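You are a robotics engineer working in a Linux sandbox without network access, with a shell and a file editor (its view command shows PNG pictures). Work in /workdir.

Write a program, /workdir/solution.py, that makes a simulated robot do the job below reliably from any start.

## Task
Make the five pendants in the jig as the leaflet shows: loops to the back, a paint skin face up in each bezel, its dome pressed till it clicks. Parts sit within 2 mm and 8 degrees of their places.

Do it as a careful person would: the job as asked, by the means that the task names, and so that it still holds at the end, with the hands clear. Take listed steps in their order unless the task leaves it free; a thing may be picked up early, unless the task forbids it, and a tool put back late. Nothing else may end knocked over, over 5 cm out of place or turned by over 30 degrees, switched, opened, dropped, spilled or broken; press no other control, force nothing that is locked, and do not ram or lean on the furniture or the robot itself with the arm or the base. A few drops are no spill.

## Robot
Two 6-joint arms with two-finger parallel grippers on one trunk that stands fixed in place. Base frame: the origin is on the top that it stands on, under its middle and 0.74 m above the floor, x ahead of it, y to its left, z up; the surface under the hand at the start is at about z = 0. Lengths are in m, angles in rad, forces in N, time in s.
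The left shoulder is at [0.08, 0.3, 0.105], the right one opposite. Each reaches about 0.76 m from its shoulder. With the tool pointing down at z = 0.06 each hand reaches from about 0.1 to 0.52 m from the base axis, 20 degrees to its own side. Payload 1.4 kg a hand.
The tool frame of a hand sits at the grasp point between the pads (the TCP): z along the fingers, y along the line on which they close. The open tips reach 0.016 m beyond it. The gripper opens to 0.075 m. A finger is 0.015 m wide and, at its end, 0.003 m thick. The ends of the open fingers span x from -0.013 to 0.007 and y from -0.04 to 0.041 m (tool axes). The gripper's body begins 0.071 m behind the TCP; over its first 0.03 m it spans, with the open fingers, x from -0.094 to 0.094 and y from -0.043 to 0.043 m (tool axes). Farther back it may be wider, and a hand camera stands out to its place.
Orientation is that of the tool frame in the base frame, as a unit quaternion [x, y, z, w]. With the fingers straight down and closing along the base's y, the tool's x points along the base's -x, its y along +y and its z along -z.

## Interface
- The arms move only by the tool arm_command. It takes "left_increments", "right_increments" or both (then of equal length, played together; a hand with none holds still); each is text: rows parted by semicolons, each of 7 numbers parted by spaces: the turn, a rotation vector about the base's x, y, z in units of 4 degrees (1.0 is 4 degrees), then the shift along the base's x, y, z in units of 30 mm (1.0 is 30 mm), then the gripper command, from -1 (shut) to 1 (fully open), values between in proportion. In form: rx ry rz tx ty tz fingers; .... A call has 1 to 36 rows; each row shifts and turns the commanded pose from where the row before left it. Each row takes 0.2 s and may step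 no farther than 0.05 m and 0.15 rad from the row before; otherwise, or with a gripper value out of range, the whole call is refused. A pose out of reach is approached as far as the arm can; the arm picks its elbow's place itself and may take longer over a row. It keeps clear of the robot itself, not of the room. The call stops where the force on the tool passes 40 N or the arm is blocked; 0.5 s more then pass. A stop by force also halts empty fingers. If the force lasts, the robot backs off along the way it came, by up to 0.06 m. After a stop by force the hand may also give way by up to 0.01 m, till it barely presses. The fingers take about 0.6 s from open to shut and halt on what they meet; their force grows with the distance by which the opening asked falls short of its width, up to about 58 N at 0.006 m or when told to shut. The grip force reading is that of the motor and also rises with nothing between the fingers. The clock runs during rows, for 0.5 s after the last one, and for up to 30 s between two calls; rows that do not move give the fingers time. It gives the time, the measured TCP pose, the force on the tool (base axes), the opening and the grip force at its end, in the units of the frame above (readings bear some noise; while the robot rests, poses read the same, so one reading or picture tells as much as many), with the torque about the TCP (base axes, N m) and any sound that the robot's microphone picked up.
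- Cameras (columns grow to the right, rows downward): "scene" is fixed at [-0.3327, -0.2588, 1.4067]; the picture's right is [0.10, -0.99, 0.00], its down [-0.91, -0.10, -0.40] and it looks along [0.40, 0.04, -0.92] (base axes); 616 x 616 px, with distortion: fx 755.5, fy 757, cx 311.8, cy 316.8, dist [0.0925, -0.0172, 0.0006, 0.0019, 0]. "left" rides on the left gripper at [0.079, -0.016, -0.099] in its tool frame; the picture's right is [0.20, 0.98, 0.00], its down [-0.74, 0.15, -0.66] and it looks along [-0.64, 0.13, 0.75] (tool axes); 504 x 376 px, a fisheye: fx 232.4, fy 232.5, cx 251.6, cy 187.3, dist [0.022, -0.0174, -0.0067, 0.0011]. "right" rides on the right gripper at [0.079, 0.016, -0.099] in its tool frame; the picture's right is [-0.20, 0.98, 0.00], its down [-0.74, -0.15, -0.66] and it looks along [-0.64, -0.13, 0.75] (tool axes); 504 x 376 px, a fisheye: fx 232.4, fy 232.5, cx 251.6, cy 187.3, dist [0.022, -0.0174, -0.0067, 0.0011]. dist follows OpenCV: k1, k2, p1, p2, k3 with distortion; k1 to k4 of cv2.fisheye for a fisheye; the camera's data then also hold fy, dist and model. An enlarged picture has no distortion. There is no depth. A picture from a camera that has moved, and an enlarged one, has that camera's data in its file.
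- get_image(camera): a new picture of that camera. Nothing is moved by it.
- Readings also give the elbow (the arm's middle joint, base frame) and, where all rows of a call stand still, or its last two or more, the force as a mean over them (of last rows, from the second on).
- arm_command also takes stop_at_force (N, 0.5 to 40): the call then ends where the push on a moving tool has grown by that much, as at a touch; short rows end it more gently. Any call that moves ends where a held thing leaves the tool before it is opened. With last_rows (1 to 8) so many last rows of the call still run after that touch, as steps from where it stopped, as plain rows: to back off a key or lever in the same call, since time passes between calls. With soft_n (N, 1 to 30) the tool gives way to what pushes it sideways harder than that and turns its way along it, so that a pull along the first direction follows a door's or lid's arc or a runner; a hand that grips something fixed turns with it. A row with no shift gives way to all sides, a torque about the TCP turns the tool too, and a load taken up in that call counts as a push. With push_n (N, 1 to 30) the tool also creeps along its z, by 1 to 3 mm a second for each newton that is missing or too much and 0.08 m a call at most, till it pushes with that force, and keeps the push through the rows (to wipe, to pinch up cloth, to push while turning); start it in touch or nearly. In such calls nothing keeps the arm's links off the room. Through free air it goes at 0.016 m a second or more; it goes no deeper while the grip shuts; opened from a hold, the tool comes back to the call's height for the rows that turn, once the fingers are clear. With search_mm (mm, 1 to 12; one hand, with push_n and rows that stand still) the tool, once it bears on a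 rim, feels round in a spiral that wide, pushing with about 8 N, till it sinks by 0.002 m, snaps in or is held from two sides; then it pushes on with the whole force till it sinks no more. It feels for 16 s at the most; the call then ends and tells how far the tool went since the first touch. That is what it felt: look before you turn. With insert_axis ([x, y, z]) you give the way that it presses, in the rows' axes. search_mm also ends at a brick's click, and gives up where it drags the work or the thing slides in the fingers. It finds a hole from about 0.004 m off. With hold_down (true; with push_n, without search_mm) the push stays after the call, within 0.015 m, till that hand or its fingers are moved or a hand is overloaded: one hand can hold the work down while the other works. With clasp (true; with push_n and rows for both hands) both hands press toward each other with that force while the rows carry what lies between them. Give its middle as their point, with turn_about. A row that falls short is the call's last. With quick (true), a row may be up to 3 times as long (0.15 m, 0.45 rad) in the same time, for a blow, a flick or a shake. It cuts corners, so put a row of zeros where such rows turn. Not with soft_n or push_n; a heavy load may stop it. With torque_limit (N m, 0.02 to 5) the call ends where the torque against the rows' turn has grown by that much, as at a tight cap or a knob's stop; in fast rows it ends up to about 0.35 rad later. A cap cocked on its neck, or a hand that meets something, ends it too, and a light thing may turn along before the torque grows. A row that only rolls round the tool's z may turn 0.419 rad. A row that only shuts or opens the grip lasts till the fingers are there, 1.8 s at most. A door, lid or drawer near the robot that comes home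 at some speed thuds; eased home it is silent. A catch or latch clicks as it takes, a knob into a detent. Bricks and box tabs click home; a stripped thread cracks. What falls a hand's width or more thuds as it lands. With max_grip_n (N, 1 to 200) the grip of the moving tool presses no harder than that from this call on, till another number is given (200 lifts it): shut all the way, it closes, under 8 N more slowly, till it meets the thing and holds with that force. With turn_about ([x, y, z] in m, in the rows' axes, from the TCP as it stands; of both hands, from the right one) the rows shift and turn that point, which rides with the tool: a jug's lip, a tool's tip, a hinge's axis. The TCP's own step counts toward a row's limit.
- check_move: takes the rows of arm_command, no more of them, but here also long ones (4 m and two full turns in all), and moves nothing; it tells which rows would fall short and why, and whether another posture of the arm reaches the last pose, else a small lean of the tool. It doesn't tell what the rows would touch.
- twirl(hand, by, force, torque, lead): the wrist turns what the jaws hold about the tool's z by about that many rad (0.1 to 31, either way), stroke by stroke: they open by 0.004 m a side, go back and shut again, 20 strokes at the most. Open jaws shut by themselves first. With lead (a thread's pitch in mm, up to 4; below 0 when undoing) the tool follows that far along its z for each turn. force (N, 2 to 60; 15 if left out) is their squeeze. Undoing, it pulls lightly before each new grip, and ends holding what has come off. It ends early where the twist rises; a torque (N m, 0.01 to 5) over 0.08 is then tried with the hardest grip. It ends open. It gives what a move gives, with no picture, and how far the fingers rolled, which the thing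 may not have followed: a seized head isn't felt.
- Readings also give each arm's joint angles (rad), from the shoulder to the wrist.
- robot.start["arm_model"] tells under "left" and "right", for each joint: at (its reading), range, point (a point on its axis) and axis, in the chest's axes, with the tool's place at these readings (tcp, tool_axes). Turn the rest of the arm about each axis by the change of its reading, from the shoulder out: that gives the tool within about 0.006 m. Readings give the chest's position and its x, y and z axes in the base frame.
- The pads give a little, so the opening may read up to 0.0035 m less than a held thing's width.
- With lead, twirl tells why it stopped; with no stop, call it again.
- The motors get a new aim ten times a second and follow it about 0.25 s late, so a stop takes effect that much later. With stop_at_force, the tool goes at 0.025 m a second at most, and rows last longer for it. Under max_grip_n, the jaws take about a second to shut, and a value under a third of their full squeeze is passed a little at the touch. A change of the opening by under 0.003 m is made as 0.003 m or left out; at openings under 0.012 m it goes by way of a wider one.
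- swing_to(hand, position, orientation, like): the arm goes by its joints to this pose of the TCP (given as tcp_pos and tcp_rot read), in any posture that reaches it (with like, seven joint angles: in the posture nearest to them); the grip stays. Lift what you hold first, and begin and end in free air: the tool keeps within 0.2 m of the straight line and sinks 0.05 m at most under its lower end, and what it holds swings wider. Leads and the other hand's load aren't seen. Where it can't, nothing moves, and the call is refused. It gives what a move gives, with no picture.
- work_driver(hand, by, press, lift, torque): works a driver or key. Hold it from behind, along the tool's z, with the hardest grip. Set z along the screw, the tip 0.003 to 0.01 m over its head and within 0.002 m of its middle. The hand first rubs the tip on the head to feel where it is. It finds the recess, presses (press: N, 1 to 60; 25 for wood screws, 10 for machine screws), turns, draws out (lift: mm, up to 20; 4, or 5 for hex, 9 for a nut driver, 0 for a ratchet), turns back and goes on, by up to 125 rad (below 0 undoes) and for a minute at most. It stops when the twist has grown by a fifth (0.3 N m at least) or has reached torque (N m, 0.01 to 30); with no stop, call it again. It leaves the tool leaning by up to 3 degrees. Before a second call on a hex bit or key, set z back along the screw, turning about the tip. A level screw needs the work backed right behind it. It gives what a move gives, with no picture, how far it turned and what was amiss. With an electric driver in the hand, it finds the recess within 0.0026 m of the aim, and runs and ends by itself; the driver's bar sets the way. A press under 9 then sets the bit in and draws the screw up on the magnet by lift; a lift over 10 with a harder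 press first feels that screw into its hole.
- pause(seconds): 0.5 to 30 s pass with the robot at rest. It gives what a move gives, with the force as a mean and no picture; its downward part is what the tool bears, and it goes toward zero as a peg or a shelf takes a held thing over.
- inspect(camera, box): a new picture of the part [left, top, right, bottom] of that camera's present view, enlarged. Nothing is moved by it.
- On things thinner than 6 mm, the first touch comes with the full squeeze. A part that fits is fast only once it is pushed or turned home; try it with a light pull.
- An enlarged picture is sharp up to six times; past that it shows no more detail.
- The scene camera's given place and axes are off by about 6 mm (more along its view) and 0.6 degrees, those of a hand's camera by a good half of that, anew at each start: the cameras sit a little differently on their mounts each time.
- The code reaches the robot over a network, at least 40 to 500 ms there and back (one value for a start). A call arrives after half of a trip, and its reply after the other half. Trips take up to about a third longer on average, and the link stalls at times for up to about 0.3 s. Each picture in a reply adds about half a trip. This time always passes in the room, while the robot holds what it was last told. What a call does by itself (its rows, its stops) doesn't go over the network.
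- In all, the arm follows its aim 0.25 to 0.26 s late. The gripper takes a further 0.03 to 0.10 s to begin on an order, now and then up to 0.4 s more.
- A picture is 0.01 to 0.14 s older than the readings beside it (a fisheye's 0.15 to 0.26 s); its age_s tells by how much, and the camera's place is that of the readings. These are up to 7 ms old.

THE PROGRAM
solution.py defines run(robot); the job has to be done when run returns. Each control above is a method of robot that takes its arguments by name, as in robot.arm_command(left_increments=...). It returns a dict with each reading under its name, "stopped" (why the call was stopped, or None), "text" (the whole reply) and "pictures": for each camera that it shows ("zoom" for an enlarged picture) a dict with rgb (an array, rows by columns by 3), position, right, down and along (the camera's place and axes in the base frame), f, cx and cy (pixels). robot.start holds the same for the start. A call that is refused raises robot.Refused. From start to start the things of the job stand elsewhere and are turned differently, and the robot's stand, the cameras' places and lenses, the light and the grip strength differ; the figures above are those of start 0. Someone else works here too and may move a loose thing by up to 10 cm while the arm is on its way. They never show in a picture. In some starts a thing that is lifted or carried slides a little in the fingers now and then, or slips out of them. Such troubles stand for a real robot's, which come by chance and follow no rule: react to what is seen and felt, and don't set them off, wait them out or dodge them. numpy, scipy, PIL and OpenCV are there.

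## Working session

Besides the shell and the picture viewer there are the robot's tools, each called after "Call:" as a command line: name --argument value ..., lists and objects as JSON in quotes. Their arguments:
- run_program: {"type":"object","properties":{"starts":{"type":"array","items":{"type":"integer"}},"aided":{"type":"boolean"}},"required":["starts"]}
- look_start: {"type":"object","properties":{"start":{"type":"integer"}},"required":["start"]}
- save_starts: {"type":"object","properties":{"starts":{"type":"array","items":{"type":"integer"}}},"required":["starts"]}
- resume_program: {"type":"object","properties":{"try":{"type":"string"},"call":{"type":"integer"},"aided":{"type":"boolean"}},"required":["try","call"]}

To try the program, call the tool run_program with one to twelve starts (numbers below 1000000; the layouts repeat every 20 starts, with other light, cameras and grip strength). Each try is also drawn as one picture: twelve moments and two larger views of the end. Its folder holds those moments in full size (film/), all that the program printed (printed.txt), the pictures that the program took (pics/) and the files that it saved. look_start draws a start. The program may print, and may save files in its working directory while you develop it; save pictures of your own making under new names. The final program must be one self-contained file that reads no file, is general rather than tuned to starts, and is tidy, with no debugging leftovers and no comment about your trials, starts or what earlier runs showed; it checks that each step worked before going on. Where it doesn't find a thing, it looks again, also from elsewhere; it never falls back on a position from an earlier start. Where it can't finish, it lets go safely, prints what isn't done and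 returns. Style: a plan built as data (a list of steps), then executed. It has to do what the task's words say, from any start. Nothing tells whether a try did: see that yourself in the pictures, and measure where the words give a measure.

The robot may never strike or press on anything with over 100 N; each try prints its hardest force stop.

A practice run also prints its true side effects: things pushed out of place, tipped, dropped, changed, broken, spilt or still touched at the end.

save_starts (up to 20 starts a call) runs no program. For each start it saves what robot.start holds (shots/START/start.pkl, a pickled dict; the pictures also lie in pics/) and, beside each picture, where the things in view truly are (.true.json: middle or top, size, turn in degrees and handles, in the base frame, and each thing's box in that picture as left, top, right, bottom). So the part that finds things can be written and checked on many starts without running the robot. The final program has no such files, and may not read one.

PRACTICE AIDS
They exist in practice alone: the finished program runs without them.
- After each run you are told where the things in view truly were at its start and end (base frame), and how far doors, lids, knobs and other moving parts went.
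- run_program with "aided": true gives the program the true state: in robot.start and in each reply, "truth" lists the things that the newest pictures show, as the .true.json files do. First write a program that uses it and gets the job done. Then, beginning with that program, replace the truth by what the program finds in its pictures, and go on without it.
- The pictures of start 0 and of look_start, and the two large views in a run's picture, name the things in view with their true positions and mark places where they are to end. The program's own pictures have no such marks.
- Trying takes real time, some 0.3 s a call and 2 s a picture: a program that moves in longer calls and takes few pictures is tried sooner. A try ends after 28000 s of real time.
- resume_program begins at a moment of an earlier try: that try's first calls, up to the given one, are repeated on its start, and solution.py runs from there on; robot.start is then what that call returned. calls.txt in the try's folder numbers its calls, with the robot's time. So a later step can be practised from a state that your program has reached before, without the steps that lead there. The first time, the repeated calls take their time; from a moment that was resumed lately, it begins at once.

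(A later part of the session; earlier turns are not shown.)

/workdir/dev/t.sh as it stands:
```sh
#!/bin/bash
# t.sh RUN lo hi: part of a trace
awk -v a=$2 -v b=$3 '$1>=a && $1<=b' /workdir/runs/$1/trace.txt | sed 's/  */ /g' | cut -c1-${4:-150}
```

Call:
run_program --starts '[101,102,103,104,106,107,108,109,111,112,113,117]'

```text
start 101: the program ran to its end; ended at 818 s after 485 calls; force stops 0; side effects: none; picture: runs/053_start101/film.png
truly, at the start (base frame, m): round bezel middle [0.193, -0.127, 0.02], turned -61.0 degrees; round paint skin middle [0.242, -0.449, 0.016], turned -124.0 degrees; oval bezel middle [0.118, 0.068, 0.02], turned -75.0 degrees; oval paint skin middle [0.208, 0.028, 0.016], turned -74.0 degrees; round bezel middle [0.262, -0.101, 0.02], turned -65.0 degrees; round paint skin middle [0.183, 0.094, 0.016], turned -69.0 degrees; square bezel middle [0.168, -0.062, 0.02], turned -62.0 degrees; square paint skin middle [0.214, -0.513, 0.016], turned -109.0 degrees; square bezel middle [0.143, 0.002, 0.02], turned -81.0 degrees; square paint skin middle [0.234, -0.037, 0.016], turned -59.0 degrees; oval glass dome middle [0.185, -0.577, 0.021], turned -118.0 degrees; square glass dome middle [0.174, -0.419, 0.021], turned -110.0 degrees; leaflet middle [0.502, -0.167, 0.133], turned -90.0 degrees; dome board middle [0.166, -0.53, 0.008], turned -114.0 degrees; bezel board middle [0.186, -0.018, 0.008], turned -69.0 degrees
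truly, at the end (base frame, m): round bezel middle [0.235, -0.216, 0.021], turned -89.0 degrees; round paint skin middle [0.231, -0.216, 0.019], turned -122.0 degrees; oval bezel middle [0.235, -0.28, 0.021], turned -91.0 degrees; oval paint skin middle [0.23, -0.28, 0.019], turned -93.0 degrees; round bezel middle [0.235, -0.344, 0.021], turned -90.0 degrees; round paint skin middle [0.23, -0.344, 0.019], turned -83.0 degrees; square bezel middle [0.297, -0.246, 0.021], turned -90.0 degrees; square paint skin middle [0.293, -0.246, 0.019], turned -90.0 degrees; square bezel middle [0.297, -0.314, 0.021], turned -90.0 degrees; square paint skin middle [0.292, -0.314, 0.019], turned -91.0 degrees; round glass dome middle [0.231, -0.216, 0.027], turned -121.0 degrees; oval glass dome middle [0.23, -0.28, 0.027], turned -90.0 degrees; round glass dome middle [0.231, -0.344, 0.027], turned -99.0 degrees; square glass dome middle [0.292, -0.314, 0.027], turned -180.0 degrees; square glass dome middle [0.293, -0.246, 0.027], turned -90.0 degrees; leaflet middle [0.502, -0.167, 0.133], turned -90.0 degrees

start 102: the program ran to its end; ended at 900 s after 474 calls; force stops 0; side effects: none; picture: runs/053_start102/film.png
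truly, at the start (base frame, m): round bezel middle [0.167, 0.409, 0.02], turned -63.0 degrees; round paint skin middle [0.234, 0.047, 0.016], turned -112.0 degrees; oval bezel middle [0.098, 0.606, 0.02], turned -77.0 degrees; oval paint skin middle [0.187, 0.564, 0.016], turned -76.0 degrees; round bezel middle [0.237, 0.433, 0.02], turned -67.0 degrees; round paint skin middle [0.164, 0.63, 0.016], turned -71.0 degrees; square bezel middle [0.144, 0.475, 0.02], turned -64.0 degrees; square paint skin middle [0.219, -0.022, 0.016], turned -97.0 degrees; square bezel middle [0.121, 0.54, 0.02], turned -83.0 degrees; square paint skin middle [0.21, 0.498, 0.016], turned -61.0 degrees; round glass dome middle [0.147, -0.006, 0.021], turned -110.0 degrees; oval glass dome middle [0.204, -0.09, 0.021], turned -106.0 degrees; round glass dome middle [0.117, -0.143, 0.021], turned -102.0 degrees; square glass dome middle [0.162, 0.063, 0.021], turned -98.0 degrees; square glass dome middle [0.132, -0.074, 0.021], turned -94.0 degrees; leaflet middle [0.515, 0.315, 0.133], turned -96.0 degrees
truly, at the end (base frame, m): round bezel middle [0.235, 0.284, 0.021], turned -90.0 degrees; round paint skin middle [0.231, 0.284, 0.019], turned -112.0 degrees; oval bezel middle [0.235, 0.22, 0.021], turned -89.0 degrees; oval paint skin middle [0.231, 0.22, 0.019], turned -88.0 degrees; round bezel middle [0.235, 0.156, 0.021], turned -90.0 degrees; round paint skin middle [0.23, 0.156, 0.019], turned -69.0 degrees; square bezel middle [0.297, 0.254, 0.021], turned -90.0 degrees; square paint skin middle [0.293, 0.255, 0.019], turned -90.0 degrees; square bezel middle [0.297, 0.186, 0.021], turned -90.0 degrees; square paint skin middle [0.292, 0.186, 0.019], turned -89.0 degrees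; round glass dome middle [0.231, 0.156, 0.027], turned -109.0 degrees; oval glass dome middle [0.231, 0.22, 0.027], turned -88.0 degrees; round glass dome middle [0.231, 0.284, 0.027], turned -12.0 degrees; square glass dome middle [0.292, 0.254, 0.027], turned -89.0 degrees; square glass dome middle [0.292, 0.186, 0.027], turned -90.0 degrees; leaflet middle [0.515, 0.315, 0.133], turned -96.0 degrees

start 103: the program ran to its end; ended at 1402 s after 576 calls; force stops 0; side effects: none; picture: runs/053_start103/film.png
truly, at the start (base frame, m): round bezel middle [0.185, 0.155, 0.02], turned -85.0 degrees; round paint skin middle [0.274, -0.234, 0.016], turned -103.0 degrees; oval bezel middle [0.194, 0.364, 0.02], turned -99.0 degrees; oval paint skin middle [0.261, 0.291, 0.016], turned -98.0 degrees; round bezel middle [0.259, 0.152, 0.02], turned -89.0 degrees; round paint skin middle [0.264, 0.361, 0.016], turned -93.0 degrees; square bezel middle [0.188, 0.225, 0.02], turned -86.0 degrees; square paint skin middle [0.271, -0.304, 0.016], turned -88.0 degrees; square bezel middle [0.191, 0.294, 0.02], turned -105.0 degrees; square paint skin middle [0.258, 0.222, 0.016], turned -83.0 degrees; round glass dome middle [0.197, -0.301, 0.021], turned -101.0 degrees; oval glass dome middle [0.267, -0.374, 0.021], turned -97.0 degrees; round glass dome middle [0.19, -0.44, 0.021], turned -93.0 degrees; square glass dome middle [0.2, -0.231, 0.021], turned -89.0 degrees; dome board middle [0.232, -0.337, 0.008], turned -93.0 degrees; bezel board middle [0.223, 0.258, 0.008], turned -93.0 degrees
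truly, at the end (base frame, m): round bezel middle [0.234, 0.034, 0.021], turned -90.0 degrees; round paint skin middle [0.231, 0.034, 0.019], turned -105.0 degrees; oval bezel middle [0.234, -0.03, 0.021], turned -90.0 degrees; oval paint skin middle [0.23, -0.03, 0.019], turned -91.0 degrees; round bezel middle [0.235, -0.094, 0.021], turned -91.0 degrees; round paint skin middle [0.23, -0.094, 0.019], turned -152.0 degrees; square bezel middle [0.297, 0.004, 0.021], turned -91.0 degrees; square paint skin middle [0.292, 0.004, 0.019], turned -2.0 degrees; square bezel middle [0.297, -0.064, 0.021], turned -90.0 degrees; square paint skin middle [0.293, -0.064, 0.019], turned 180.0 degrees; round glass dome middle [0.23, 0.034, 0.027], turned -73.0 degrees; oval glass dome middle [0.23, -0.03, 0.027], turned -90.0 degrees; round glass dome middle [0.23, -0.094, 0.027], turned -96.0 degrees; square glass dome middle [0.293, 0.004, 0.027], turned -91.0 degrees; square glass dome middle [0.292, -0.064, 0.027], turned -1.0 degrees; dome board middle [0.232, -0.337, 0.008], turned -93.0 degrees
To seat the gold round bezel: the left arm was halted: stopped in row 5 (left hand): the held thing 
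To seat the gold square bezel: the left arm was halted: stopped in row 4 (left hand): the held thing
To seat the orange square skin: the right arm was halted: stopped in row 7 (right hand): the held th

start 104: the program ran to its end; ended at 1063 s after 503 calls; force stops 0; side effects: none; picture: runs/053_start104/film.png
truly, at the start (base frame, m): round bezel middle [0.173, -0.118, 0.02], turned -87.0 degrees; round paint skin middle [0.287, -0.5, 0.016], turned -126.0 degrees; oval bezel middle [0.193, 0.09, 0.02], turned -101.0 degrees; oval paint skin middle [0.256, 0.014, 0.016], turned -100.0 degrees; round bezel middle [0.247, -0.126, 0.02], turned -91.0 degrees; round paint skin middle [0.263, 0.084, 0.016], turned -95.0 degrees; square bezel middle [0.18, -0.049, 0.02], turned -88.0 degrees; square paint skin middle [0.257, -0.563, 0.016], turned -111.0 degrees; square bezel middle [0.186, 0.02, 0.02], turned -107.0 degrees; square paint skin middle [0.25, -0.056, 0.016], turned -85.0 degrees; round glass dome middle [0.19, -0.531, 0.021], turned -124.0 degrees; oval glass dome middle [0.227, -0.626, 0.021], turned -120.0 degrees; round glass dome middle [0.13, -0.658, 0.021], turned -116.0 degrees; square glass dome middle [0.22, -0.468, 0.021], turned -112.0 degrees; square glass dome middle [0.16, -0.595, 0.021], turned -108.0 degrees; leaflet middle [0.523, -0.254, 0.133], turned -85.0 degrees
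truly, at the end (base frame, m): round bezel middle [0.235, -0.216, 0.021], turned -90.0 degrees; round paint skin middle [0.231, -0.216, 0.019], turned -125.0 degrees; oval bezel middle [0.235, -0.28, 0.021], turned -88.0 degrees; oval paint skin middle [0.231, -0.28, 0.019], turned -88.0 degrees; round bezel middle [0.235, -0.344, 0.021], turned -94.0 degrees; round paint skin middle [0.231, -0.344, 0.019], turned -144.0 degrees; square bezel middle [0.297, -0.246, 0.021], turned -89.0 degrees; square paint skin middle [0.293, -0.246, 0.019], turned -88.0 degrees; square bezel middle [0.297, -0.314, 0.021], turned -91.0 degrees; square paint skin middle [0.293, -0.314, 0.019], turned -91.0 degrees; round glass dome middle [0.231, -0.344, 0.027], turned -123.0 degrees; oval glass dome middle [0.231, -0.28, 0.027], turned -86.0 degrees; round glass dome middle [0.231, -0.216, 0.027], turned -116.0 degrees; square glass dome middle [0.293, -0.314, 0.027], turned -91.0 degrees; square glass dome middle [0.293, -0.246, 0.027], turned -89.0 degrees; leaflet middle [0.523, -0.254, 0.133], turned -85.0 degrees
To seat the gold square bezel: the right arm was halted: stopped in row 6 (right hand): the held thi

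start 106: the program ran to its end; ended at 929 s after 440 calls; force stops 0; side effects: none; picture: runs/053_start106/film.png
truly, at the start (base frame, m): round bezel middle [0.138, -0.082, 0.02], turned -82.0 degrees; round paint skin middle [0.295, -0.461, 0.016], turned -120.0 degrees; oval bezel middle [0.139, 0.127, 0.02], turned -96.0 degrees; oval paint skin middle [0.209, 0.057, 0.016], turned -95.0 degrees; round bezel middle [0.212, -0.083, 0.02], turned -86.0 degrees; round paint skin middle [0.209, 0.127, 0.016], turned -90.0 degrees; square bezel middle [0.138, -0.012, 0.02], turned -83.0 degrees; square paint skin middle [0.271, -0.527, 0.016], turned -105.0 degrees; square bezel middle [0.139, 0.056, 0.02], turned -102.0 degrees; square paint skin middle [0.208, -0.013, 0.016], turned -80.0 degrees; round glass dome middle [0.202, -0.502, 0.021], turned -118.0 degrees; oval glass dome middle [0.248, -0.593, 0.021], turned -114.0 degrees; round glass dome middle [0.154, -0.634, 0.021], turned -110.0 degrees; square glass dome middle [0.225, -0.436, 0.021], turned -106.0 degrees; square glass dome middle [0.178, -0.568, 0.021], turned -102.0 degrees; leaflet middle [0.501, -0.333, 0.133], turned -85.0 degrees
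truly, at the end (base frame, m): round bezel middle [0.235, -0.216, 0.021], turned -91.0 degrees; round paint skin middle [0.231, -0.216, 0.019], turned -123.0 degrees; oval bezel middle [0.235, -0.28, 0.021], turned -89.0 degrees; oval paint skin middle [0.231, -0.28, 0.019], turned -90.0 degrees; round bezel middle [0.235, -0.344, 0.021], turned -90.0 degrees; round paint skin middle [0.23, -0.344, 0.019], turned 179.0 degrees; square bezel middle [0.297, -0.246, 0.021], turned -89.0 degrees; square paint skin middle [0.293, -0.246, 0.019], turned -90.0 degrees; square bezel middle [0.297, -0.314, 0.021], turned -89.0 degrees; square paint skin middle [0.293, -0.314, 0.019], turned -86.0 degrees; round glass dome middle [0.231, -0.344, 0.027], turned -117.0 degrees; oval glass dome middle [0.231, -0.28, 0.027], turned -89.0 degrees; round glass dome middle [0.231, -0.216, 0.027], turned -110.0 degrees; square glass dome middle [0.293, -0.314, 0.027], turned -90.0 degrees; square glass dome middle [0.293, -0.246, 0.027], turned -89.0 degrees; leaflet middle [0.501, -0.333, 0.133], turned -85.0 degrees

start 107: the program ran to its end; ended at 1023 s after 465 calls; force stops 0; side effects: none; picture: runs/053_start107/film.png
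truly, at the start (base frame, m): round bezel middle [0.193, -0.091, 0.02], turned -68.0 degrees; round paint skin middle [0.277, -0.469, 0.016], turned -116.0 degrees; oval bezel middle [0.143, 0.112, 0.02], turned -82.0 degrees; oval paint skin middle [0.227, 0.061, 0.016], turned -81.0 degrees; round bezel middle [0.265, -0.073, 0.02], turned -72.0 degrees; round paint skin middle [0.21, 0.129, 0.016], turned -76.0 degrees; square bezel middle [0.176, -0.023, 0.02], turned -69.0 degrees; square paint skin middle [0.258, -0.536, 0.016], turned -101.0 degrees; square bezel middle [0.16, 0.044, 0.02], turned -88.0 degrees; square paint skin middle [0.244, -0.006, 0.016], turned -66.0 degrees; round glass dome middle [0.187, -0.516, 0.021], turned -114.0 degrees; oval glass dome middle [0.239, -0.604, 0.021], turned -110.0 degrees; round glass dome middle [0.149, -0.651, 0.021], turned -106.0 degrees; square glass dome middle [0.206, -0.449, 0.021], turned -102.0 degrees; square glass dome middle [0.168, -0.583, 0.021], turned -98.0 degrees; leaflet middle [0.492, -0.397, 0.133], turned -94.0 degrees
truly, at the end (base frame, m): round bezel middle [0.235, -0.216, 0.021], turned -91.0 degrees; round paint skin middle [0.23, -0.216, 0.019], turned -113.0 degrees; oval bezel middle [0.234, -0.28, 0.021], turned -89.0 degrees; oval paint skin middle [0.23, -0.28, 0.019], turned -91.0 degrees; round bezel middle [0.235, -0.344, 0.021], turned -89.0 degrees; round paint skin middle [0.231, -0.344, 0.019], turned -104.0 degrees; square bezel middle [0.297, -0.246, 0.021], turned -90.0 degrees; square paint skin middle [0.292, -0.246, 0.019], turned -90.0 degrees; square bezel middle [0.297, -0.314, 0.021], turned -90.0 degrees; square paint skin middle [0.292, -0.314, 0.019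], turned -90.0 degrees; round glass dome middle [0.231, -0.344, 0.027], turned -113.0 degrees; oval glass dome middle [0.23, -0.28, 0.027], turned -89.0 degrees; round glass dome middle [0.231, -0.216, 0.027], turned -107.0 degrees; square glass dome middle [0.293, -0.314, 0.027], turned -89.0 degrees; square glass dome middle [0.292, -0.246, 0.027], turned -91.0 degrees; leaflet middle [0.492, -0.397, 0.133], turned -94.0 degrees

start 108: the program ran to its end; ended at 979 s after 466 calls; force stops 0; side effects: none; picture: runs/053_start108/film.png
truly, at the start (base frame, m): round bezel middle [0.23, -0.087, 0.02], turned -72.0 degrees; round paint skin middle [0.211, -0.463, 0.016], turned -113.0 degrees; oval bezel middle [0.195, 0.119, 0.02], turned -86.0 degrees; oval paint skin middle [0.275, 0.062, 0.016], turned -85.0 degrees; round bezel middle [0.303, -0.075, 0.02], turned -76.0 degrees; round paint skin middle [0.264, 0.131, 0.016], turned -80.0 degrees; square bezel middle [0.218, -0.018, 0.02], turned -73.0 degrees; square paint skin middle [0.195, -0.531, 0.016], turned -98.0 degrees; square bezel middle [0.207, 0.05, 0.02], turned -92.0 degrees; square paint skin middle [0.287, -0.007, 0.016], turned -70.0 degrees; round glass dome middle [0.123, -0.514, 0.021], turned -111.0 degrees; oval glass dome middle [0.179, -0.6, 0.021], turned -107.0 degrees; round glass dome middle [0.091, -0.65, 0.021], turned -103.0 degrees; square glass dome middle [0.139, -0.446, 0.021], turned -99.0 degrees; square glass dome middle [0.107, -0.582, 0.021], turned -95.0 degrees; leaflet middle [0.492, -0.372, 0.133], turned -82.0 degrees
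truly, at the end (base frame, m): round bezel middle [0.235, -0.216, 0.021], turned -92.0 degrees; round paint skin middle [0.231, -0.217, 0.019], turned -115.0 degrees; oval bezel middle [0.235, -0.281, 0.021], turned -90.0 degrees; oval paint skin middle [0.231, -0.28, 0.019], turned -91.0 degrees; round bezel middle [0.235, -0.344, 0.021], turned -90.0 degrees; round paint skin middle [0.231, -0.344, 0.019], turned -50.0 degrees; square bezel middle [0.297, -0.246, 0.021], turned -90.0 degrees; square paint skin middle [0.293, -0.247, 0.019], turned -91.0 degrees; square bezel middle [0.297, -0.314, 0.021], turned -90.0 degrees; square paint skin middle [0.292, -0.314, 0.019], turned -90.0 degrees; round glass dome middle [0.231, -0.344, 0.027], turned -111.0 degrees; oval glass dome middle [0.231, -0.281, 0.027], turned -90.0 degrees; round glass dome middle [0.231, -0.216, 0.027], turned -104.0 degrees; square glass dome middle [0.292, -0.314, 0.027], turned -90.0 degrees; square glass dome middle [0.293, -0.246, 0.027], turned -90.0 degrees; leaflet middle [0.492, -0.372, 0.133], turned -82.0 degrees

start 109: the program ran to its end; ended at 941 s after 494 calls; force stops 0; side effects: none; picture: runs/053_start109/film.png
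truly, at the start (base frame, m): round bezel middle [0.234, -0.094, 0.02], turned -63.0 degrees; round paint skin middle [0.225, -0.457, 0.016], turned -104.0 degrees; oval bezel middle [0.167, 0.104, 0.02], turned -77.0 degrees; oval paint skin middle [0.255, 0.061, 0.016], turned -76.0 degrees; round bezel middle [0.304, -0.07, 0.02], turned -67.0 degrees; round paint skin middle [0.233, 0.127, 0.016], turned -71.0 degrees; square bezel middle [0.211, -0.028, 0.02], turned -64.0 degrees; square paint skin middle [0.22, -0.527, 0.016], turned -89.0 degrees; square bezel middle [0.189, 0.037, 0.02], turned -83.0 degrees; square paint skin middle [0.278, -0.006, 0.016], turned -61.0 degrees; round glass dome middle [0.146, -0.521, 0.021], turned -102.0 degrees; oval glass dome middle [0.214, -0.596, 0.021], turned -98.0 degrees; round glass dome middle [0.135, -0.661, 0.021], turned -94.0 degrees; square glass dome middle [0.151, -0.451, 0.021], turned -90.0 degrees; square glass dome middle [0.141, -0.591, 0.021], turned -86.0 degrees; leaflet middle [0.5, -0.312, 0.133], turned -96.0 degrees
truly, at the end (base frame, m): round bezel middle [0.234, -0.216, 0.021], turned -90.0 degrees; round paint skin middle [0.23, -0.216, 0.019], turned -104.0 degrees; oval bezel middle [0.234, -0.28, 0.021], turned -91.0 degrees; oval paint skin middle [0.23, -0.28, 0.019], turned -91.0 degrees; round bezel middle [0.235, -0.344, 0.021], turned -93.0 degrees; round paint skin middle [0.231, -0.344, 0.019], turned -104.0 degrees; square bezel middle [0.297, -0.246, 0.021], turned -91.0 degrees; square paint skin middle [0.293, -0.246, 0.019], turned -92.0 degrees; square bezel middle [0.297, -0.314, 0.021], turned -90.0 degrees; square paint skin middle [0.293, -0.314, 0.019],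 turned -90.0 degrees; round glass dome middle [0.231, -0.344, 0.027], turned -104.0 degrees; oval glass dome middle [0.23, -0.28, 0.027], turned -89.0 degrees; round glass dome middle [0.23, -0.216, 0.027], turned -95.0 degrees; square glass dome middle [0.293, -0.314, 0.027], turned -91.0 degrees; square glass dome middle [0.292, -0.246, 0.027], turned -91.0 degrees; leaflet middle [0.5, -0.312, 0.133], turned -96.0 degrees

start 111: the program ran to its end; ended at 948 s after 460 calls; force stops 0; side effects: none; picture: runs/053_start111/film.png
truly, at the start (base frame, m): round bezel middle [0.172, -0.139, 0.02], turned -64.0 degrees; round paint skin middle [0.252, -0.445, 0.016], turned -120.0 degrees; oval bezel middle [0.109, 0.06, 0.02], turned -78.0 degrees; oval paint skin middle [0.197, 0.015, 0.016], turned -77.0 degrees; round bezel middle [0.243, -0.116, 0.02], turned -68.0 degrees; round paint skin middle [0.175, 0.082, 0.016], turned -72.0 degrees; square bezel middle [0.151, -0.072, 0.02], turned -65.0 degrees; square paint skin middle [0.228, -0.511, 0.016], turned -105.0 degrees; square bezel middle [0.13, -0.007, 0.02], turned -84.0 degrees; square paint skin middle [0.218, -0.051, 0.016], turned -62.0 degrees; round glass dome middle [0.159, -0.485, 0.021], turned -118.0 degrees; oval glass dome middle [0.204, -0.576, 0.021], turned -114.0 degrees; round glass dome middle [0.11, -0.616, 0.021], turned -110.0 degrees; square glass dome middle [0.183, -0.419, 0.021], turned -106.0 degrees; square glass dome middle [0.134, -0.55, 0.021], turned -102.0 degrees; dome board middle [0.181, -0.531, 0.008], turned -110.0 degrees
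truly, at the end (base frame, m): round bezel middle [0.234, -0.216, 0.021], turned -90.0 degrees; round paint skin middle [0.23, -0.216, 0.019], turned -118.0 degrees; oval bezel middle [0.234, -0.28, 0.021], turned -90.0 degrees; oval paint skin middle [0.23, -0.28, 0.019], turned -91.0 degrees; round bezel middle [0.235, -0.344, 0.021], turned -90.0 degrees; round paint skin middle [0.231, -0.344, 0.019], turned -57.0 degrees; square bezel middle [0.297, -0.246, 0.021], turned -90.0 degrees; square paint skin middle [0.292, -0.246, 0.019], turned -91.0 degrees; square bezel middle [0.297, -0.314, 0.021], turned -89.0 degrees; square paint skin middle [0.293, -0.314, 0.019], turned -92.0 degrees; round glass dome middle [0.231, -0.344, 0.027], turned -119.0 degrees; oval glass dome middle [0.23, -0.28, 0.027], turned -90.0 degrees; round glass dome middle [0.23, -0.216, 0.027], turned -110.0 degrees; square glass dome middle [0.293, -0.246, 0.027], turned -90.0 degrees; square glass dome middle [0.293, -0.314, 0.027], turned -90.0 degrees; leaflet middle [0.474, -0.368, 0.133], turned -90.0 degrees

start 112: the program ran to its end; ended at 904 s after 516 calls; force stops 0; side effects: none; picture: runs/053_start112/film.png
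truly, at the start (base frame, m): round bezel middle [0.175, -0.075, 0.02], turned -80.0 degrees; round paint skin middle [0.22, -0.451, 0.016], turned -71.0 degrees; oval bezel middle [0.167, 0.134, 0.02], turned -94.0 degrees; oval paint skin middle [0.24, 0.067, 0.016], turned -93.0 degrees; round bezel middle [0.249, -0.073, 0.02], turned -84.0 degrees; round paint skin middle [0.237, 0.137, 0.016], turned -88.0 degrees; square bezel middle [0.172, -0.005, 0.02], turned -81.0 degrees; square paint skin middle [0.254, -0.512, 0.016], turned -56.0 degrees; square bezel middle [0.17, 0.063, 0.02], turned -100.0 degrees; square paint skin middle [0.242, -0.003, 0.016], turned -78.0 degrees; round glass dome middle [0.19, -0.548, 0.021], turned -69.0 degrees; oval glass dome middle [0.289, -0.573, 0.021], turned -65.0 degrees; round glass dome middle [0.259, -0.67, 0.021], turned -61.0 degrees; square glass dome middle [0.156, -0.487, 0.021], turned -57.0 degrees; square glass dome middle [0.224, -0.609, 0.021], turned -53.0 degrees; leaflet middle [0.507, -0.183, 0.133], turned -96.0 degrees
truly, at the end (base frame, m): round bezel middle [0.235, -0.216, 0.021], turned -90.0 degrees; round paint skin middle [0.231, -0.216, 0.019], turned -70.0 degrees; oval bezel middle [0.235, -0.28, 0.021], turned -90.0 degrees; oval paint skin middle [0.23, -0.28, 0.019], turned -91.0 degrees; round bezel middle [0.235, -0.344, 0.021], turned -91.0 degrees; round paint skin middle [0.231, -0.344, 0.019], turned -44.0 degrees; square bezel middle [0.297, -0.246, 0.021], turned -90.0 degrees; square paint skin middle [0.293, -0.246, 0.019], turned -90.0 degrees; square bezel middle [0.297, -0.314, 0.021], turned -91.0 degrees; square paint skin middle [0.293, -0.314, 0.019], turned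 -90.0 degrees; round glass dome middle [0.231, -0.344, 0.027], turned -73.0 degrees; oval glass dome middle [0.231, -0.28, 0.027], turned -92.0 degrees; round glass dome middle [0.23, -0.216, 0.027], turned -15.0 degrees; square glass dome middle [0.292, -0.246, 0.027], turned -91.0 degrees; square glass dome middle [0.293, -0.314, 0.027], turned -91.0 degrees; leaflet middle [0.507, -0.183, 0.133], turned -96.0 degrees

start 113: the program ran to its end; ended at 846 s after 451 calls; force stops 0; side effects: none; picture: runs/053_start113/film.png
truly, at the start (base frame, m): round bezel middle [0.212, -0.109, 0.02], turned -81.0 degrees; round paint skin middle [0.28, -0.468, 0.016], turned -118.0 degrees; oval bezel middle [0.21, 0.1, 0.02], turned -95.0 degrees; oval paint skin middle [0.281, 0.031, 0.016], turned -94.0 degrees; round bezel middle [0.286, -0.108, 0.02], turned -85.0 degrees; round paint skin middle [0.28, 0.101, 0.016], turned -89.0 degrees; square bezel middle [0.211, -0.039, 0.02], turned -82.0 degrees; square paint skin middle [0.259, -0.534, 0.016], turned -103.0 degrees; square bezel middle [0.211, 0.03, 0.02], turned -101.0 degrees; square paint skin middle [0.281, -0.039, 0.016], turned -79.0 degrees; round glass dome middle [0.188, -0.512, 0.021], turned -116.0 degrees; oval glass dome middle [0.237, -0.601, 0.021], turned -112.0 degrees; round glass dome middle [0.146, -0.645, 0.021], turned -108.0 degrees; square glass dome middle [0.21, -0.445, 0.021], turned -104.0 degrees; square glass dome middle [0.167, -0.578, 0.021], turned -100.0 degrees; leaflet middle [0.486, -0.341, 0.133], turned -96.0 degrees
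truly, at the end (base frame, m): round bezel middle [0.235, -0.216, 0.021], turned -90.0 degrees; round paint skin middle [0.23, -0.216, 0.019], turned -117.0 degrees; oval bezel middle [0.235, -0.28, 0.021], turned -90.0 degrees; oval paint skin middle [0.231, -0.281, 0.019], turned -89.0 degrees; round bezel middle [0.235, -0.344, 0.021], turned -91.0 degrees; round paint skin middle [0.231, -0.344, 0.019], turned 176.0 degrees; square bezel middle [0.297, -0.246, 0.021], turned -89.0 degrees; square paint skin middle [0.292, -0.246, 0.019], turned -89.0 degrees; square bezel middle [0.297, -0.314, 0.021], turned -92.0 degrees; square paint skin middle [0.293, -0.315, 0.019], turned -92.0 degrees; round glass dome middle [0.23, -0.216, 0.027], turned -115.0 degrees; oval glass dome middle [0.231, -0.28, 0.027], turned -93.0 degrees; round glass dome middle [0.231, -0.344, 0.027], turned -108.0 degrees; square glass dome middle [0.293, -0.246, 0.027], turned -89.0 degrees; square glass dome middle [0.293, -0.314, 0.027], turned -92.0 degrees; leaflet middle [0.486, -0.341, 0.133], turned -96.0 degrees

start 117: the program ran to its end; ended at 2688 s after 2163 calls; force stops 0; side effects: none; picture: runs/053_start117/film.png
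truly, at the start (base frame, m): round bezel middle [0.26, 0.088, 0.02], turned -81.0 degrees; round paint skin middle [0.231, -0.274, 0.016], turned -101.0 degrees; oval bezel middle [0.259, 0.297, 0.02], turned -95.0 degrees; oval paint skin middle [0.329, 0.228, 0.016], turned -94.0 degrees; round bezel middle [0.335, 0.089, 0.02], turned -85.0 degrees; round paint skin middle [0.329, 0.298, 0.016], turned -89.0 degrees; square bezel middle [0.26, 0.158, 0.02], turned -82.0 degrees; square paint skin middle [0.229, -0.344, 0.016], turned -86.0 degrees; square bezel middle [0.259, 0.227, 0.02], turned -101.0 degrees; square paint skin middle [0.33, 0.158, 0.016], turned -79.0 degrees; oval glass dome middle [0.228, -0.414, 0.021], turned -95.0 degrees; round glass dome middle [0.152, -0.482, 0.021], turned -91.0 degrees; square glass dome middle [0.157, -0.272, 0.021], turned -87.0 degrees; square glass dome middle [0.154, -0.412, 0.021], turned -83.0 degrees; leaflet middle [0.517, -0.176, 0.133], turned -95.0 degrees; bezel board middle [0.292, 0.193, 0.008], turned -89.0 degrees
truly, at the end (base frame, m): round bezel middle [0.234, -0.016, 0.021], turned -90.0 degrees; round paint skin middle [0.23, -0.016, 0.019], turned -101.0 degrees; oval bezel middle [0.235, -0.08, 0.021], turned -88.0 degrees; oval paint skin middle [0.231, -0.08, 0.019], turned 93.0 degrees; round bezel middle [0.235, -0.144, 0.021], turned -89.0 degrees; round paint skin middle [0.231, -0.144, 0.019], turned -44.0 degrees; square bezel middle [0.297, -0.046, 0.021], turned -91.0 degrees; square paint skin middle [0.292, -0.046, 0.019], turned -92.0 degrees; square bezel middle [0.297, -0.114, 0.021], turned -90.0 degrees; square paint skin middle [0.293, -0.115, 0.019], turned -179.0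 degrees; round glass dome middle [0.23, -0.144, 0.027], turned -38.0 degrees; oval glass dome middle [0.231, -0.08, 0.027], turned -88.0 degrees; round glass dome middle [0.23, -0.016, 0.027], turned -92.0 degrees; square glass dome middle [0.292, -0.046, 0.027], turned 180.0 degrees; square glass dome middle [0.293, -0.114, 0.027], turned -89.0 degrees; bezel board middle [0.295, 0.194, 0.008], turned -89.0 degrees
To seat the clear square dome: the right hand does not settle where it should.
To seat the clear square dome: the right hand cannot make out the board.
To seat the clear square dome: the right hand does not settle where it should.
To seat the silver square bezel: the right hand cannot make out the jig.
To seat the clear oval dome: the right arm was halted: out of reach.
To seat the clear oval dome: the right hand does not settle where it should.
To seat the clear oval dome: the right hand does not settle where it should.
To seat the clear square dome: the right hand does not settle where it should.
```

```bash
cd /workdir/dev && for r in ../runs/053_*; do echo -n "$(grep -c 'heard: snap' $r/trace.txt) "; done; echo; grep -E 'choose|== (set_aside|look_|topple|slide|tuck)|PRINT' ../runs/053_start117/trace.txt | sed 's/  */ /g' | awk '$1>380' | cut -c1-120 | head -90
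```

```text
5 5 5 5 5 5 5 5 5 5 5 5 
461 choose clear square dome right turn 330 lean 16 spare 7.0 tips 4.0 cost 3.9 spin 0 POST
481 choose clear square dome right turn 0 lean 24 spare 7.0 tips 4.0 cost 2.4 spin 180 POST
516 PRINT To seat the clear square dome: the right hand does not settle where it should.
521 PRINT To seat the clear square dome: the right hand cannot make out the board.
539 PRINT To seat the clear square dome: the right hand does not settle where it should.
540 == set_aside clear square dome
551 PRINT To seat the silver square bezel: the right hand cannot make out the jig.
555 choose silver square bezel left turn 30 lean -6 spare 7.0 tips 4.5 cost 2.9 spin 0 POST
558 choose silver square bezel left turn 30 lean -6 spare 7.0 tips 4.5 cost 2.9 spin 0 POST
561 choose silver square bezel left turn 30 lean -6 spare 7.0 tips 4.5 cost 2.9 spin 0 POST
590 choose silver square bezel left turn 0 lean -6 spare 7.0 tips 4.5 cost 0.6 spin 0 seat
659 choose clear round dome right turn 300 lean 16 spare 7.0 tips 4.0 cost 1.6 spin 60 seat
692 choose clear oval dome right turn 0 lean 0 spare 7.0 tips 4.0 cost 0.0 spin 0 seat
700 choose clear oval dome right turn 30 lean -12 spare 3.5 tips 4.9 cost 5.6 spin 0 POST
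707 choose clear oval dome right turn 45 lean -18 spare 3.5 tips 5.5 cost 17.7 spin 0 POST
707 == slide clear oval dome [ 206. -377.]
727 PRINT To seat the clear oval dome: the right arm was halted: out of reach.
737 choose clear oval dome right turn 45 lean -12 spare 7.0 tips 5.4 cost 3.9 spin 0 POST
748 choose clear oval dome right turn 60 lean -6 spare 7.0 tips 5.5 cost 14.5 spin 0 POST
756 choose clear oval dome right turn 60 lean -6 spare 7.0 tips 5.5 cost 14.4 spin 0 POST
756 == slide clear oval dome [ 202. -391.]
782 PRINT To seat the clear oval dome: the right hand does not settle where it should.
784 choose clear oval dome right turn 90 lean 0 spare 7.0 tips 4.0 cost 0.0 spin 0 seat
816 PRINT To seat the clear oval dome: the right hand does not settle where it should.
838 choose clear square dome right turn 345 lean 0 spare 7.0 tips 4.0 cost 2.1 spin 0 POST
914 choose clear square dome right turn 300 lean 16 spare 7.0 tips 4.0 cost 3.9 spin 90 POST
943 PRINT To seat the clear square dome: the right hand does not settle where it should.
958 choose clear square dome right turn 0 lean 16 spare 7.0 tips 4.0 cost 1.6 spin 0 POST
990 PRINT To seat the clear square dome: the right hand does not settle where it should.
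1011 choose clear square dome right turn 0 lean 24 spare 7.0 tips 4.0 cost 2.4 spin 0 POST
1035 choose clear square dome right turn 0 lean 24 spare 7.0 tips 4.0 cost 2.4 spin 0 POST
1067 PRINT To seat the clear square dome: the right hand does not settle where it should.
1072 choose clear round dome right turn 0 lean 0 spare 7.0 tips 4.0 cost 0.0 spin 0 seat
1104 PRINT To seat the clear round dome: the right hand does not settle where it should.
1106 choose clear round dome right turn 345 lean 0 spare 7.0 tips 4.0 cost 0.0 spin 15 seat
1133 PRINT To seat the clear round dome: the right hand does not settle where it should.
1135 choose clear round dome right turn 15 lean 0 spare 7.0 tips 4.0 cost 0.0 spin 345 seat
1167 PRINT To seat the clear round dome: the right hand does not settle where it should.
1172 choose clear square dome right turn 90 lean 0 spare 7.0 tips 4.0 cost 0.0 spin 270 seat
1203 PRINT To seat the clear square dome: the right hand does not settle where it should.
1204 choose clear square dome right turn 0 lean 0 spare 7.0 tips 4.0 cost 0.0 spin 0 seat
1235 PRINT To seat the clear square dome: the right hand does not settle where it should.
1236 choose clear square dome right turn 90 lean -6 spare 7.0 tips 4.0 cost 0.6 spin 270 seat
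1267 PRINT To seat the clear square dome: the right hand does not settle where it should.
1274 choose clear oval dome right turn 270 lean 0 spare 7.0 tips 4.0 cost 0.0 spin 180 seat
1306 PRINT To seat the clear oval dome: the right hand does not settle where it should.
1310 choose clear oval dome right turn 270 lean -6 spare 7.0 tips 4.0 cost 0.6 spin 180 seat
1342 PRINT To seat the clear oval dome: the right hand does not settle where it should.
1346 choose clear oval dome right turn 90 lean 8 spare 7.0 tips 4.0 cost 0.8 spin 0 seat
1378 PRINT To seat the clear oval dome: the right hand does not settle where it should.
1384 choose clear square dome right turn 0 lean 0 spare 7.0 tips 4.0 cost 0.0 spin 0 seat
1551 choose clear square dome right turn 330 lean 24 spare 7.0 tips 4.0 cost 4.7 spin 0 POST
1713 choose clear square dome None
1713 == look_over [ 191. -402.]
1766 choose clear square dome right turn 345 lean 24 spare 7.0 tips 4.0 cost 4.5 spin 0 POST
1798 PRINT To seat the clear square dome: the right hand does not settle where it should.
1957 choose clear square dome None
1957 == look_over [ 191. -445.]
1990 choose clear square dome right turn 345 lean 24 spare 7.0 tips 4.0 cost 4.5 spin 0 POST
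1991 PRINT To seat the clear square dome: the right arm was halted: out of reach.
1993 choose clear square dome right turn 0 lean 0 spare 7.0 tips 4.0 cost 0.0 spin 0 seat
1998 choose clear square dome right turn 0 lean -6 spare 7.0 tips 4.0 cost 0.6 spin 0 seat
2038 choose clear round dome right turn 0 lean 0 spare 7.0 tips 4.0 cost 0.0 spin 0 seat
2072 choose clear square dome right turn 90 lean 0 spare 7.0 tips 4.0 cost 0.0 spin 270 seat
2110 choose clear oval dome right turn 90 lean 0 spare 7.0 tips 4.0 cost 0.0 spin 0 seat
```

```bash
cd /workdir/dev && ./t.sh 053_start117 481 556 135
```

```text
481 choose clear square dome right turn 0 lean 24 spare 7.0 tips 4.0 cost 2.4 spin 180 POST
481 == approach clear square dome 
483 lower r [ 154.9 -275.8 46. ] [ 0.0 0.1 -0.1 | 0.25 0.56 0.23] lag [ 0 8 6 -5 4 -11]
484 fit BOARD 1.00/125 x1 [ 0.7 -1.5 0.6 | 4.71 4.60 2.12] register
485 locate sq-dome True 0.99/100 x1 [ -0.4 0.1 -0.0 | -1.20 -1.05 1.14] sight tilt 1 z 13.6
486 == pick clear square dome 
487 lower r [ 156.6 -278.7 29.9] [ 0.2 0.1 0.2 | -0.27 -0.75 0.35] lag [ -1 11 5 -5 5 -10]
488 locate sq-dome True 1.00/100 x1 [ 0.2 -0.1 -0.0 | 0.06 0.02 -1.14] sight tilt 1 z 12.4
488 within [ 0.0 0.2 0.2 | -0.32 -1.21 1.39] True
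489 lower r [ 156.6 -278.8 16.4] [ -0.3 0.1 0.0 | 0.15 0.33 -0.31] lag [ 0 7 6 -6 5 -9]
490 locate sq-dome True 1.00/100 x1 [ 0.1 -0.0 -0.1 | 0.07 -0.25 0.26] sight tilt 0 z 12.7
490 within [ -0.5 0.1 0.1 | 0.07 0.67 -0.45] True
491 play {'max_grip_n': 15} w 32.8 F [0.7, -0.5, 0.9] z 15.0 
493 locate sq-dome True 1.00/66 x1 [ 1.1 -0.5 -0.0 | -0.11 -0.06 0.37] pick tilt 1 z 39.0
493 == put clear square dome 
496 lower r [329. 86. 36.9] [ 0.5 -0.3 -0.2 | 0.62 3.04 0.63] lag [ -4 9 3 -6 14 -17]
498 fit BOARD 0.99/114 x1 [ 1.0 4.6 -1.4 | 10.77 19.15 9.47] register
499 lower r [345.5 72.5 22.9] [ 0.1 0.1 0.2 | 0.48 -0.67 0.06] lag [ -3 8 7 -9 14 -14]
501 fit BOARD 1.00/87 x1 [ 0.0 0.0 -0.2 | -0.38 -0.73 -0.50] register
501 within [ 0.1 0.1 0.4 | 0.25 -1.87 0.08] False
502 lower r [344.4 72.8 22.9] [ 0.0 -0.4 0.3 | -0.23 -0.21 0.95] lag [ -3 12 1 -4 16 -10]
504 fit BOARD 0.86/87 x39 [ -0.2 -4.3 -0.3 | -1.77 1.05 8.80] register
504 within [ -0.1 -4.4 -1.2 | -2.44 7.35 -13.92] False
505 lower r [344.8 75.2 22.9] [ 0.0 -0.2 -0.0 | 1.00 0.29 1.26] lag [ -4 13 2 -5 16 -10]
507 fit BOARD 1.00/91 x1 [ 0.3 3.8 0.6 | -0.56 -1.03 -9.18] register
507 within [ 0.3 3.5 1.1 | 2.31 -6.69 15.41] False
508 lower r [344.6 73.7 22.9] [ -0.1 -0.0 -0.1 | 0.07 -0.21 0.38] lag [ -4 13 2 -4 16 -11]
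510 fit BOARD 0.89/89 x39 [ -0.0 5.3 0.3 | 3.35 2.97 -9.34] register
510 within [ -0.2 4.8 2.0 | 6.49 -5.11 18.71] False
511 lower r [348.1 67.1 22.9] [ -0.5 -0.3 -0.4 | 0.31 -3.74 5.10] lag [ -4 19 5 -8 13 -13]
513 fit BOARD 0.92/96 x39 [ -0.8 3.1 -0.2 | -1.44 0.55 -11.78] register
513 within [ -1.3 2.4 1.1 | 1.17 -10.70 21.75] False
514 lower r [349. 66. 22.9] [ -2.9 -1.0 -0.3 | 4.43 -15.49 16.01] lag [ -6 29 16 -13 -7 -9]
516 fit BOARD 0.91/106 x39 [ -0.6 0.4 -0.1 | -16.09 0.67 -16.44] register
516 within [ -3.5 -0.7 -0.1 | -11.36 -22.13 32.29] False
516 PRINT To seat the clear square dome: the right hand does not settle where it should.
517 == put clear square dome 
518 lower r [350. 81.6 36.9] [ -2.6 -2.9 -1.4 | 9.40 -16.40 22.56] lag [ -3 20 10 1 -11 -3]
520 fit BOARD 0.82/125 x39 [ 0.1 1.2 0.2 | 6.62 0.82 3.78] register
521 PRINT To seat the clear square dome: the right hand cannot make out the board.
522 == put clear square dome 
524 lower r [324. 88.2 36.9] [ 0.6 -1.0 -0.5 | 2.41 1.38 5.62] lag [-5 13 2 -4 15 -9]
526 fit BOARD 0.98/147 x10 [ 0.6 -2.1 -3.3 | 16.87 28.19 -0.99] register
528 lower r [347.1 72.8 22.9] [ 0.2 -0.1 0.0 | -0.57 -0.27 -0.53] lag [-2 15 -1 -1 19 -5]
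530 fit BOARD 1.00/86 x1 [ 0.0 -0.1 0.2 | -0.55 -1.41 0.43] register
530 within [ 0.2 -0.1 -0.2 | -1.25 -1.00 -1.52] False
531 lower r [346. 73.5 22.9] [ -0.2 0.1 -0.1 | 0.19 0.28 0.42] lag [-3 14 0 -2 17 -8]
533 fit BOARD 0.87/91 x39 [ 0.2 4.8 0.5 | 3.02 3.41 -7.99] register
533 within [ -0.0 4.7 1.5 | 5.70 -3.03 16.95] False
534 lower r [350.2 67.8 22.9] [ -0.5 -0.2 -0.2 | 0.91 -3.90 4.78] lag [-3 18 4 -7 14 -9]
536 fit BOARD 0.94/94 x39 [ -0.7 4.2 -0.1 | -0.60 0.39 -13.36] register
536 within [ -1.2 3.5 1.6 | 3.49 -12.30 24.45] False
537 lower r [351.1 65. 22.9] [ -3.3 -1.4 -0.8 | 5.96 -17.10 17.06] lag [-5 29 16 -8 -8 -8]
539 fit BOARD 0.92/114 x39 [ -0.9 -3.1 -0.4 | -15.07 0.66 -9.06] register
539 within [ -4.1 -4.3 -1.9 | -11.66 -18.04 20.39] False
539 PRINT To seat the clear square dome: the right hand does not settle where it should.
540 == set_aside clear square dome
543 lower r [ 219.8 -577. 18.9] [ 2.0 0.9 -0.4 | -2.80 6.69 17.57] lag [ 0 37 29 -31 15 -8]
544 lower r [ 219.8 -577. 9.9] [ 1.2 0.6 0.0 | -6.39 -0.10 25.43] lag [ -6 38 35 -35 20 -15]
545 play {'max_grip_n': 15} w 44.0 F [2.1, 3.3, 26.8] z 36.7 
546 == visit silver square bezel
548 lower r [300.5 -36. 50. ] [ 0.5 -0.3 0.3 | 2.82 1.39 5.95] lag [ -3 27 24 -33 5 -8]
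549 fit JIG_AND_PLATE 0.30/718 x39 [ 0.8 0.2 3.2 | 45.50 14.73 -3.66] register
551 PRINT To seat the silver square bezel: the right hand cannot make out the jig.
551 == visit silver square bezel
553 lower l [283.3 -47.5 50. ] [ -0.0 0.0 0.2 | -0.01 -0.24 0.20] lag [ -6 16 0 -7 6 -10]
554 fit JIG_AND_PLATE 0.84/718 x1 [ 1.0 0.6 0.2 | -11.08 12.50 0.69] register
554 == is_seated left silver square bezel 
555 fit JIG 0.90/158 [ 0.0 -0.2 -0.1 | -0.06 0.22 -0.04] view_nest
555 locate sq-bezel True 0.73/267 x28 [ -0.1 -1.5 -34.0 | 2.76 0.53 -0.40] is_seated tilt 1 z 15.6
555 -> False [ -0.1 -1.5 -34.5 | 2.51 0.50 -0.40]
555 choose silver square bezel left turn 30 lean -6 spare 7.0 tips 4.5 cost 2.9 spin 0 POST
555 == approach silver square bezel 
556 lower l [295.9 -39. 46. ] [ -0.4 0.1 0.0 | -0.08 -0.84 -3.91] lag [ -5 13 -3 -4 8 -10]
```

```bash
cd /workdir/dev && OMP_NUM_THREADS=1 python3 v.py 053_start117 498,501,504,507,510,533 3 0.75
```

```text
(no output)
```

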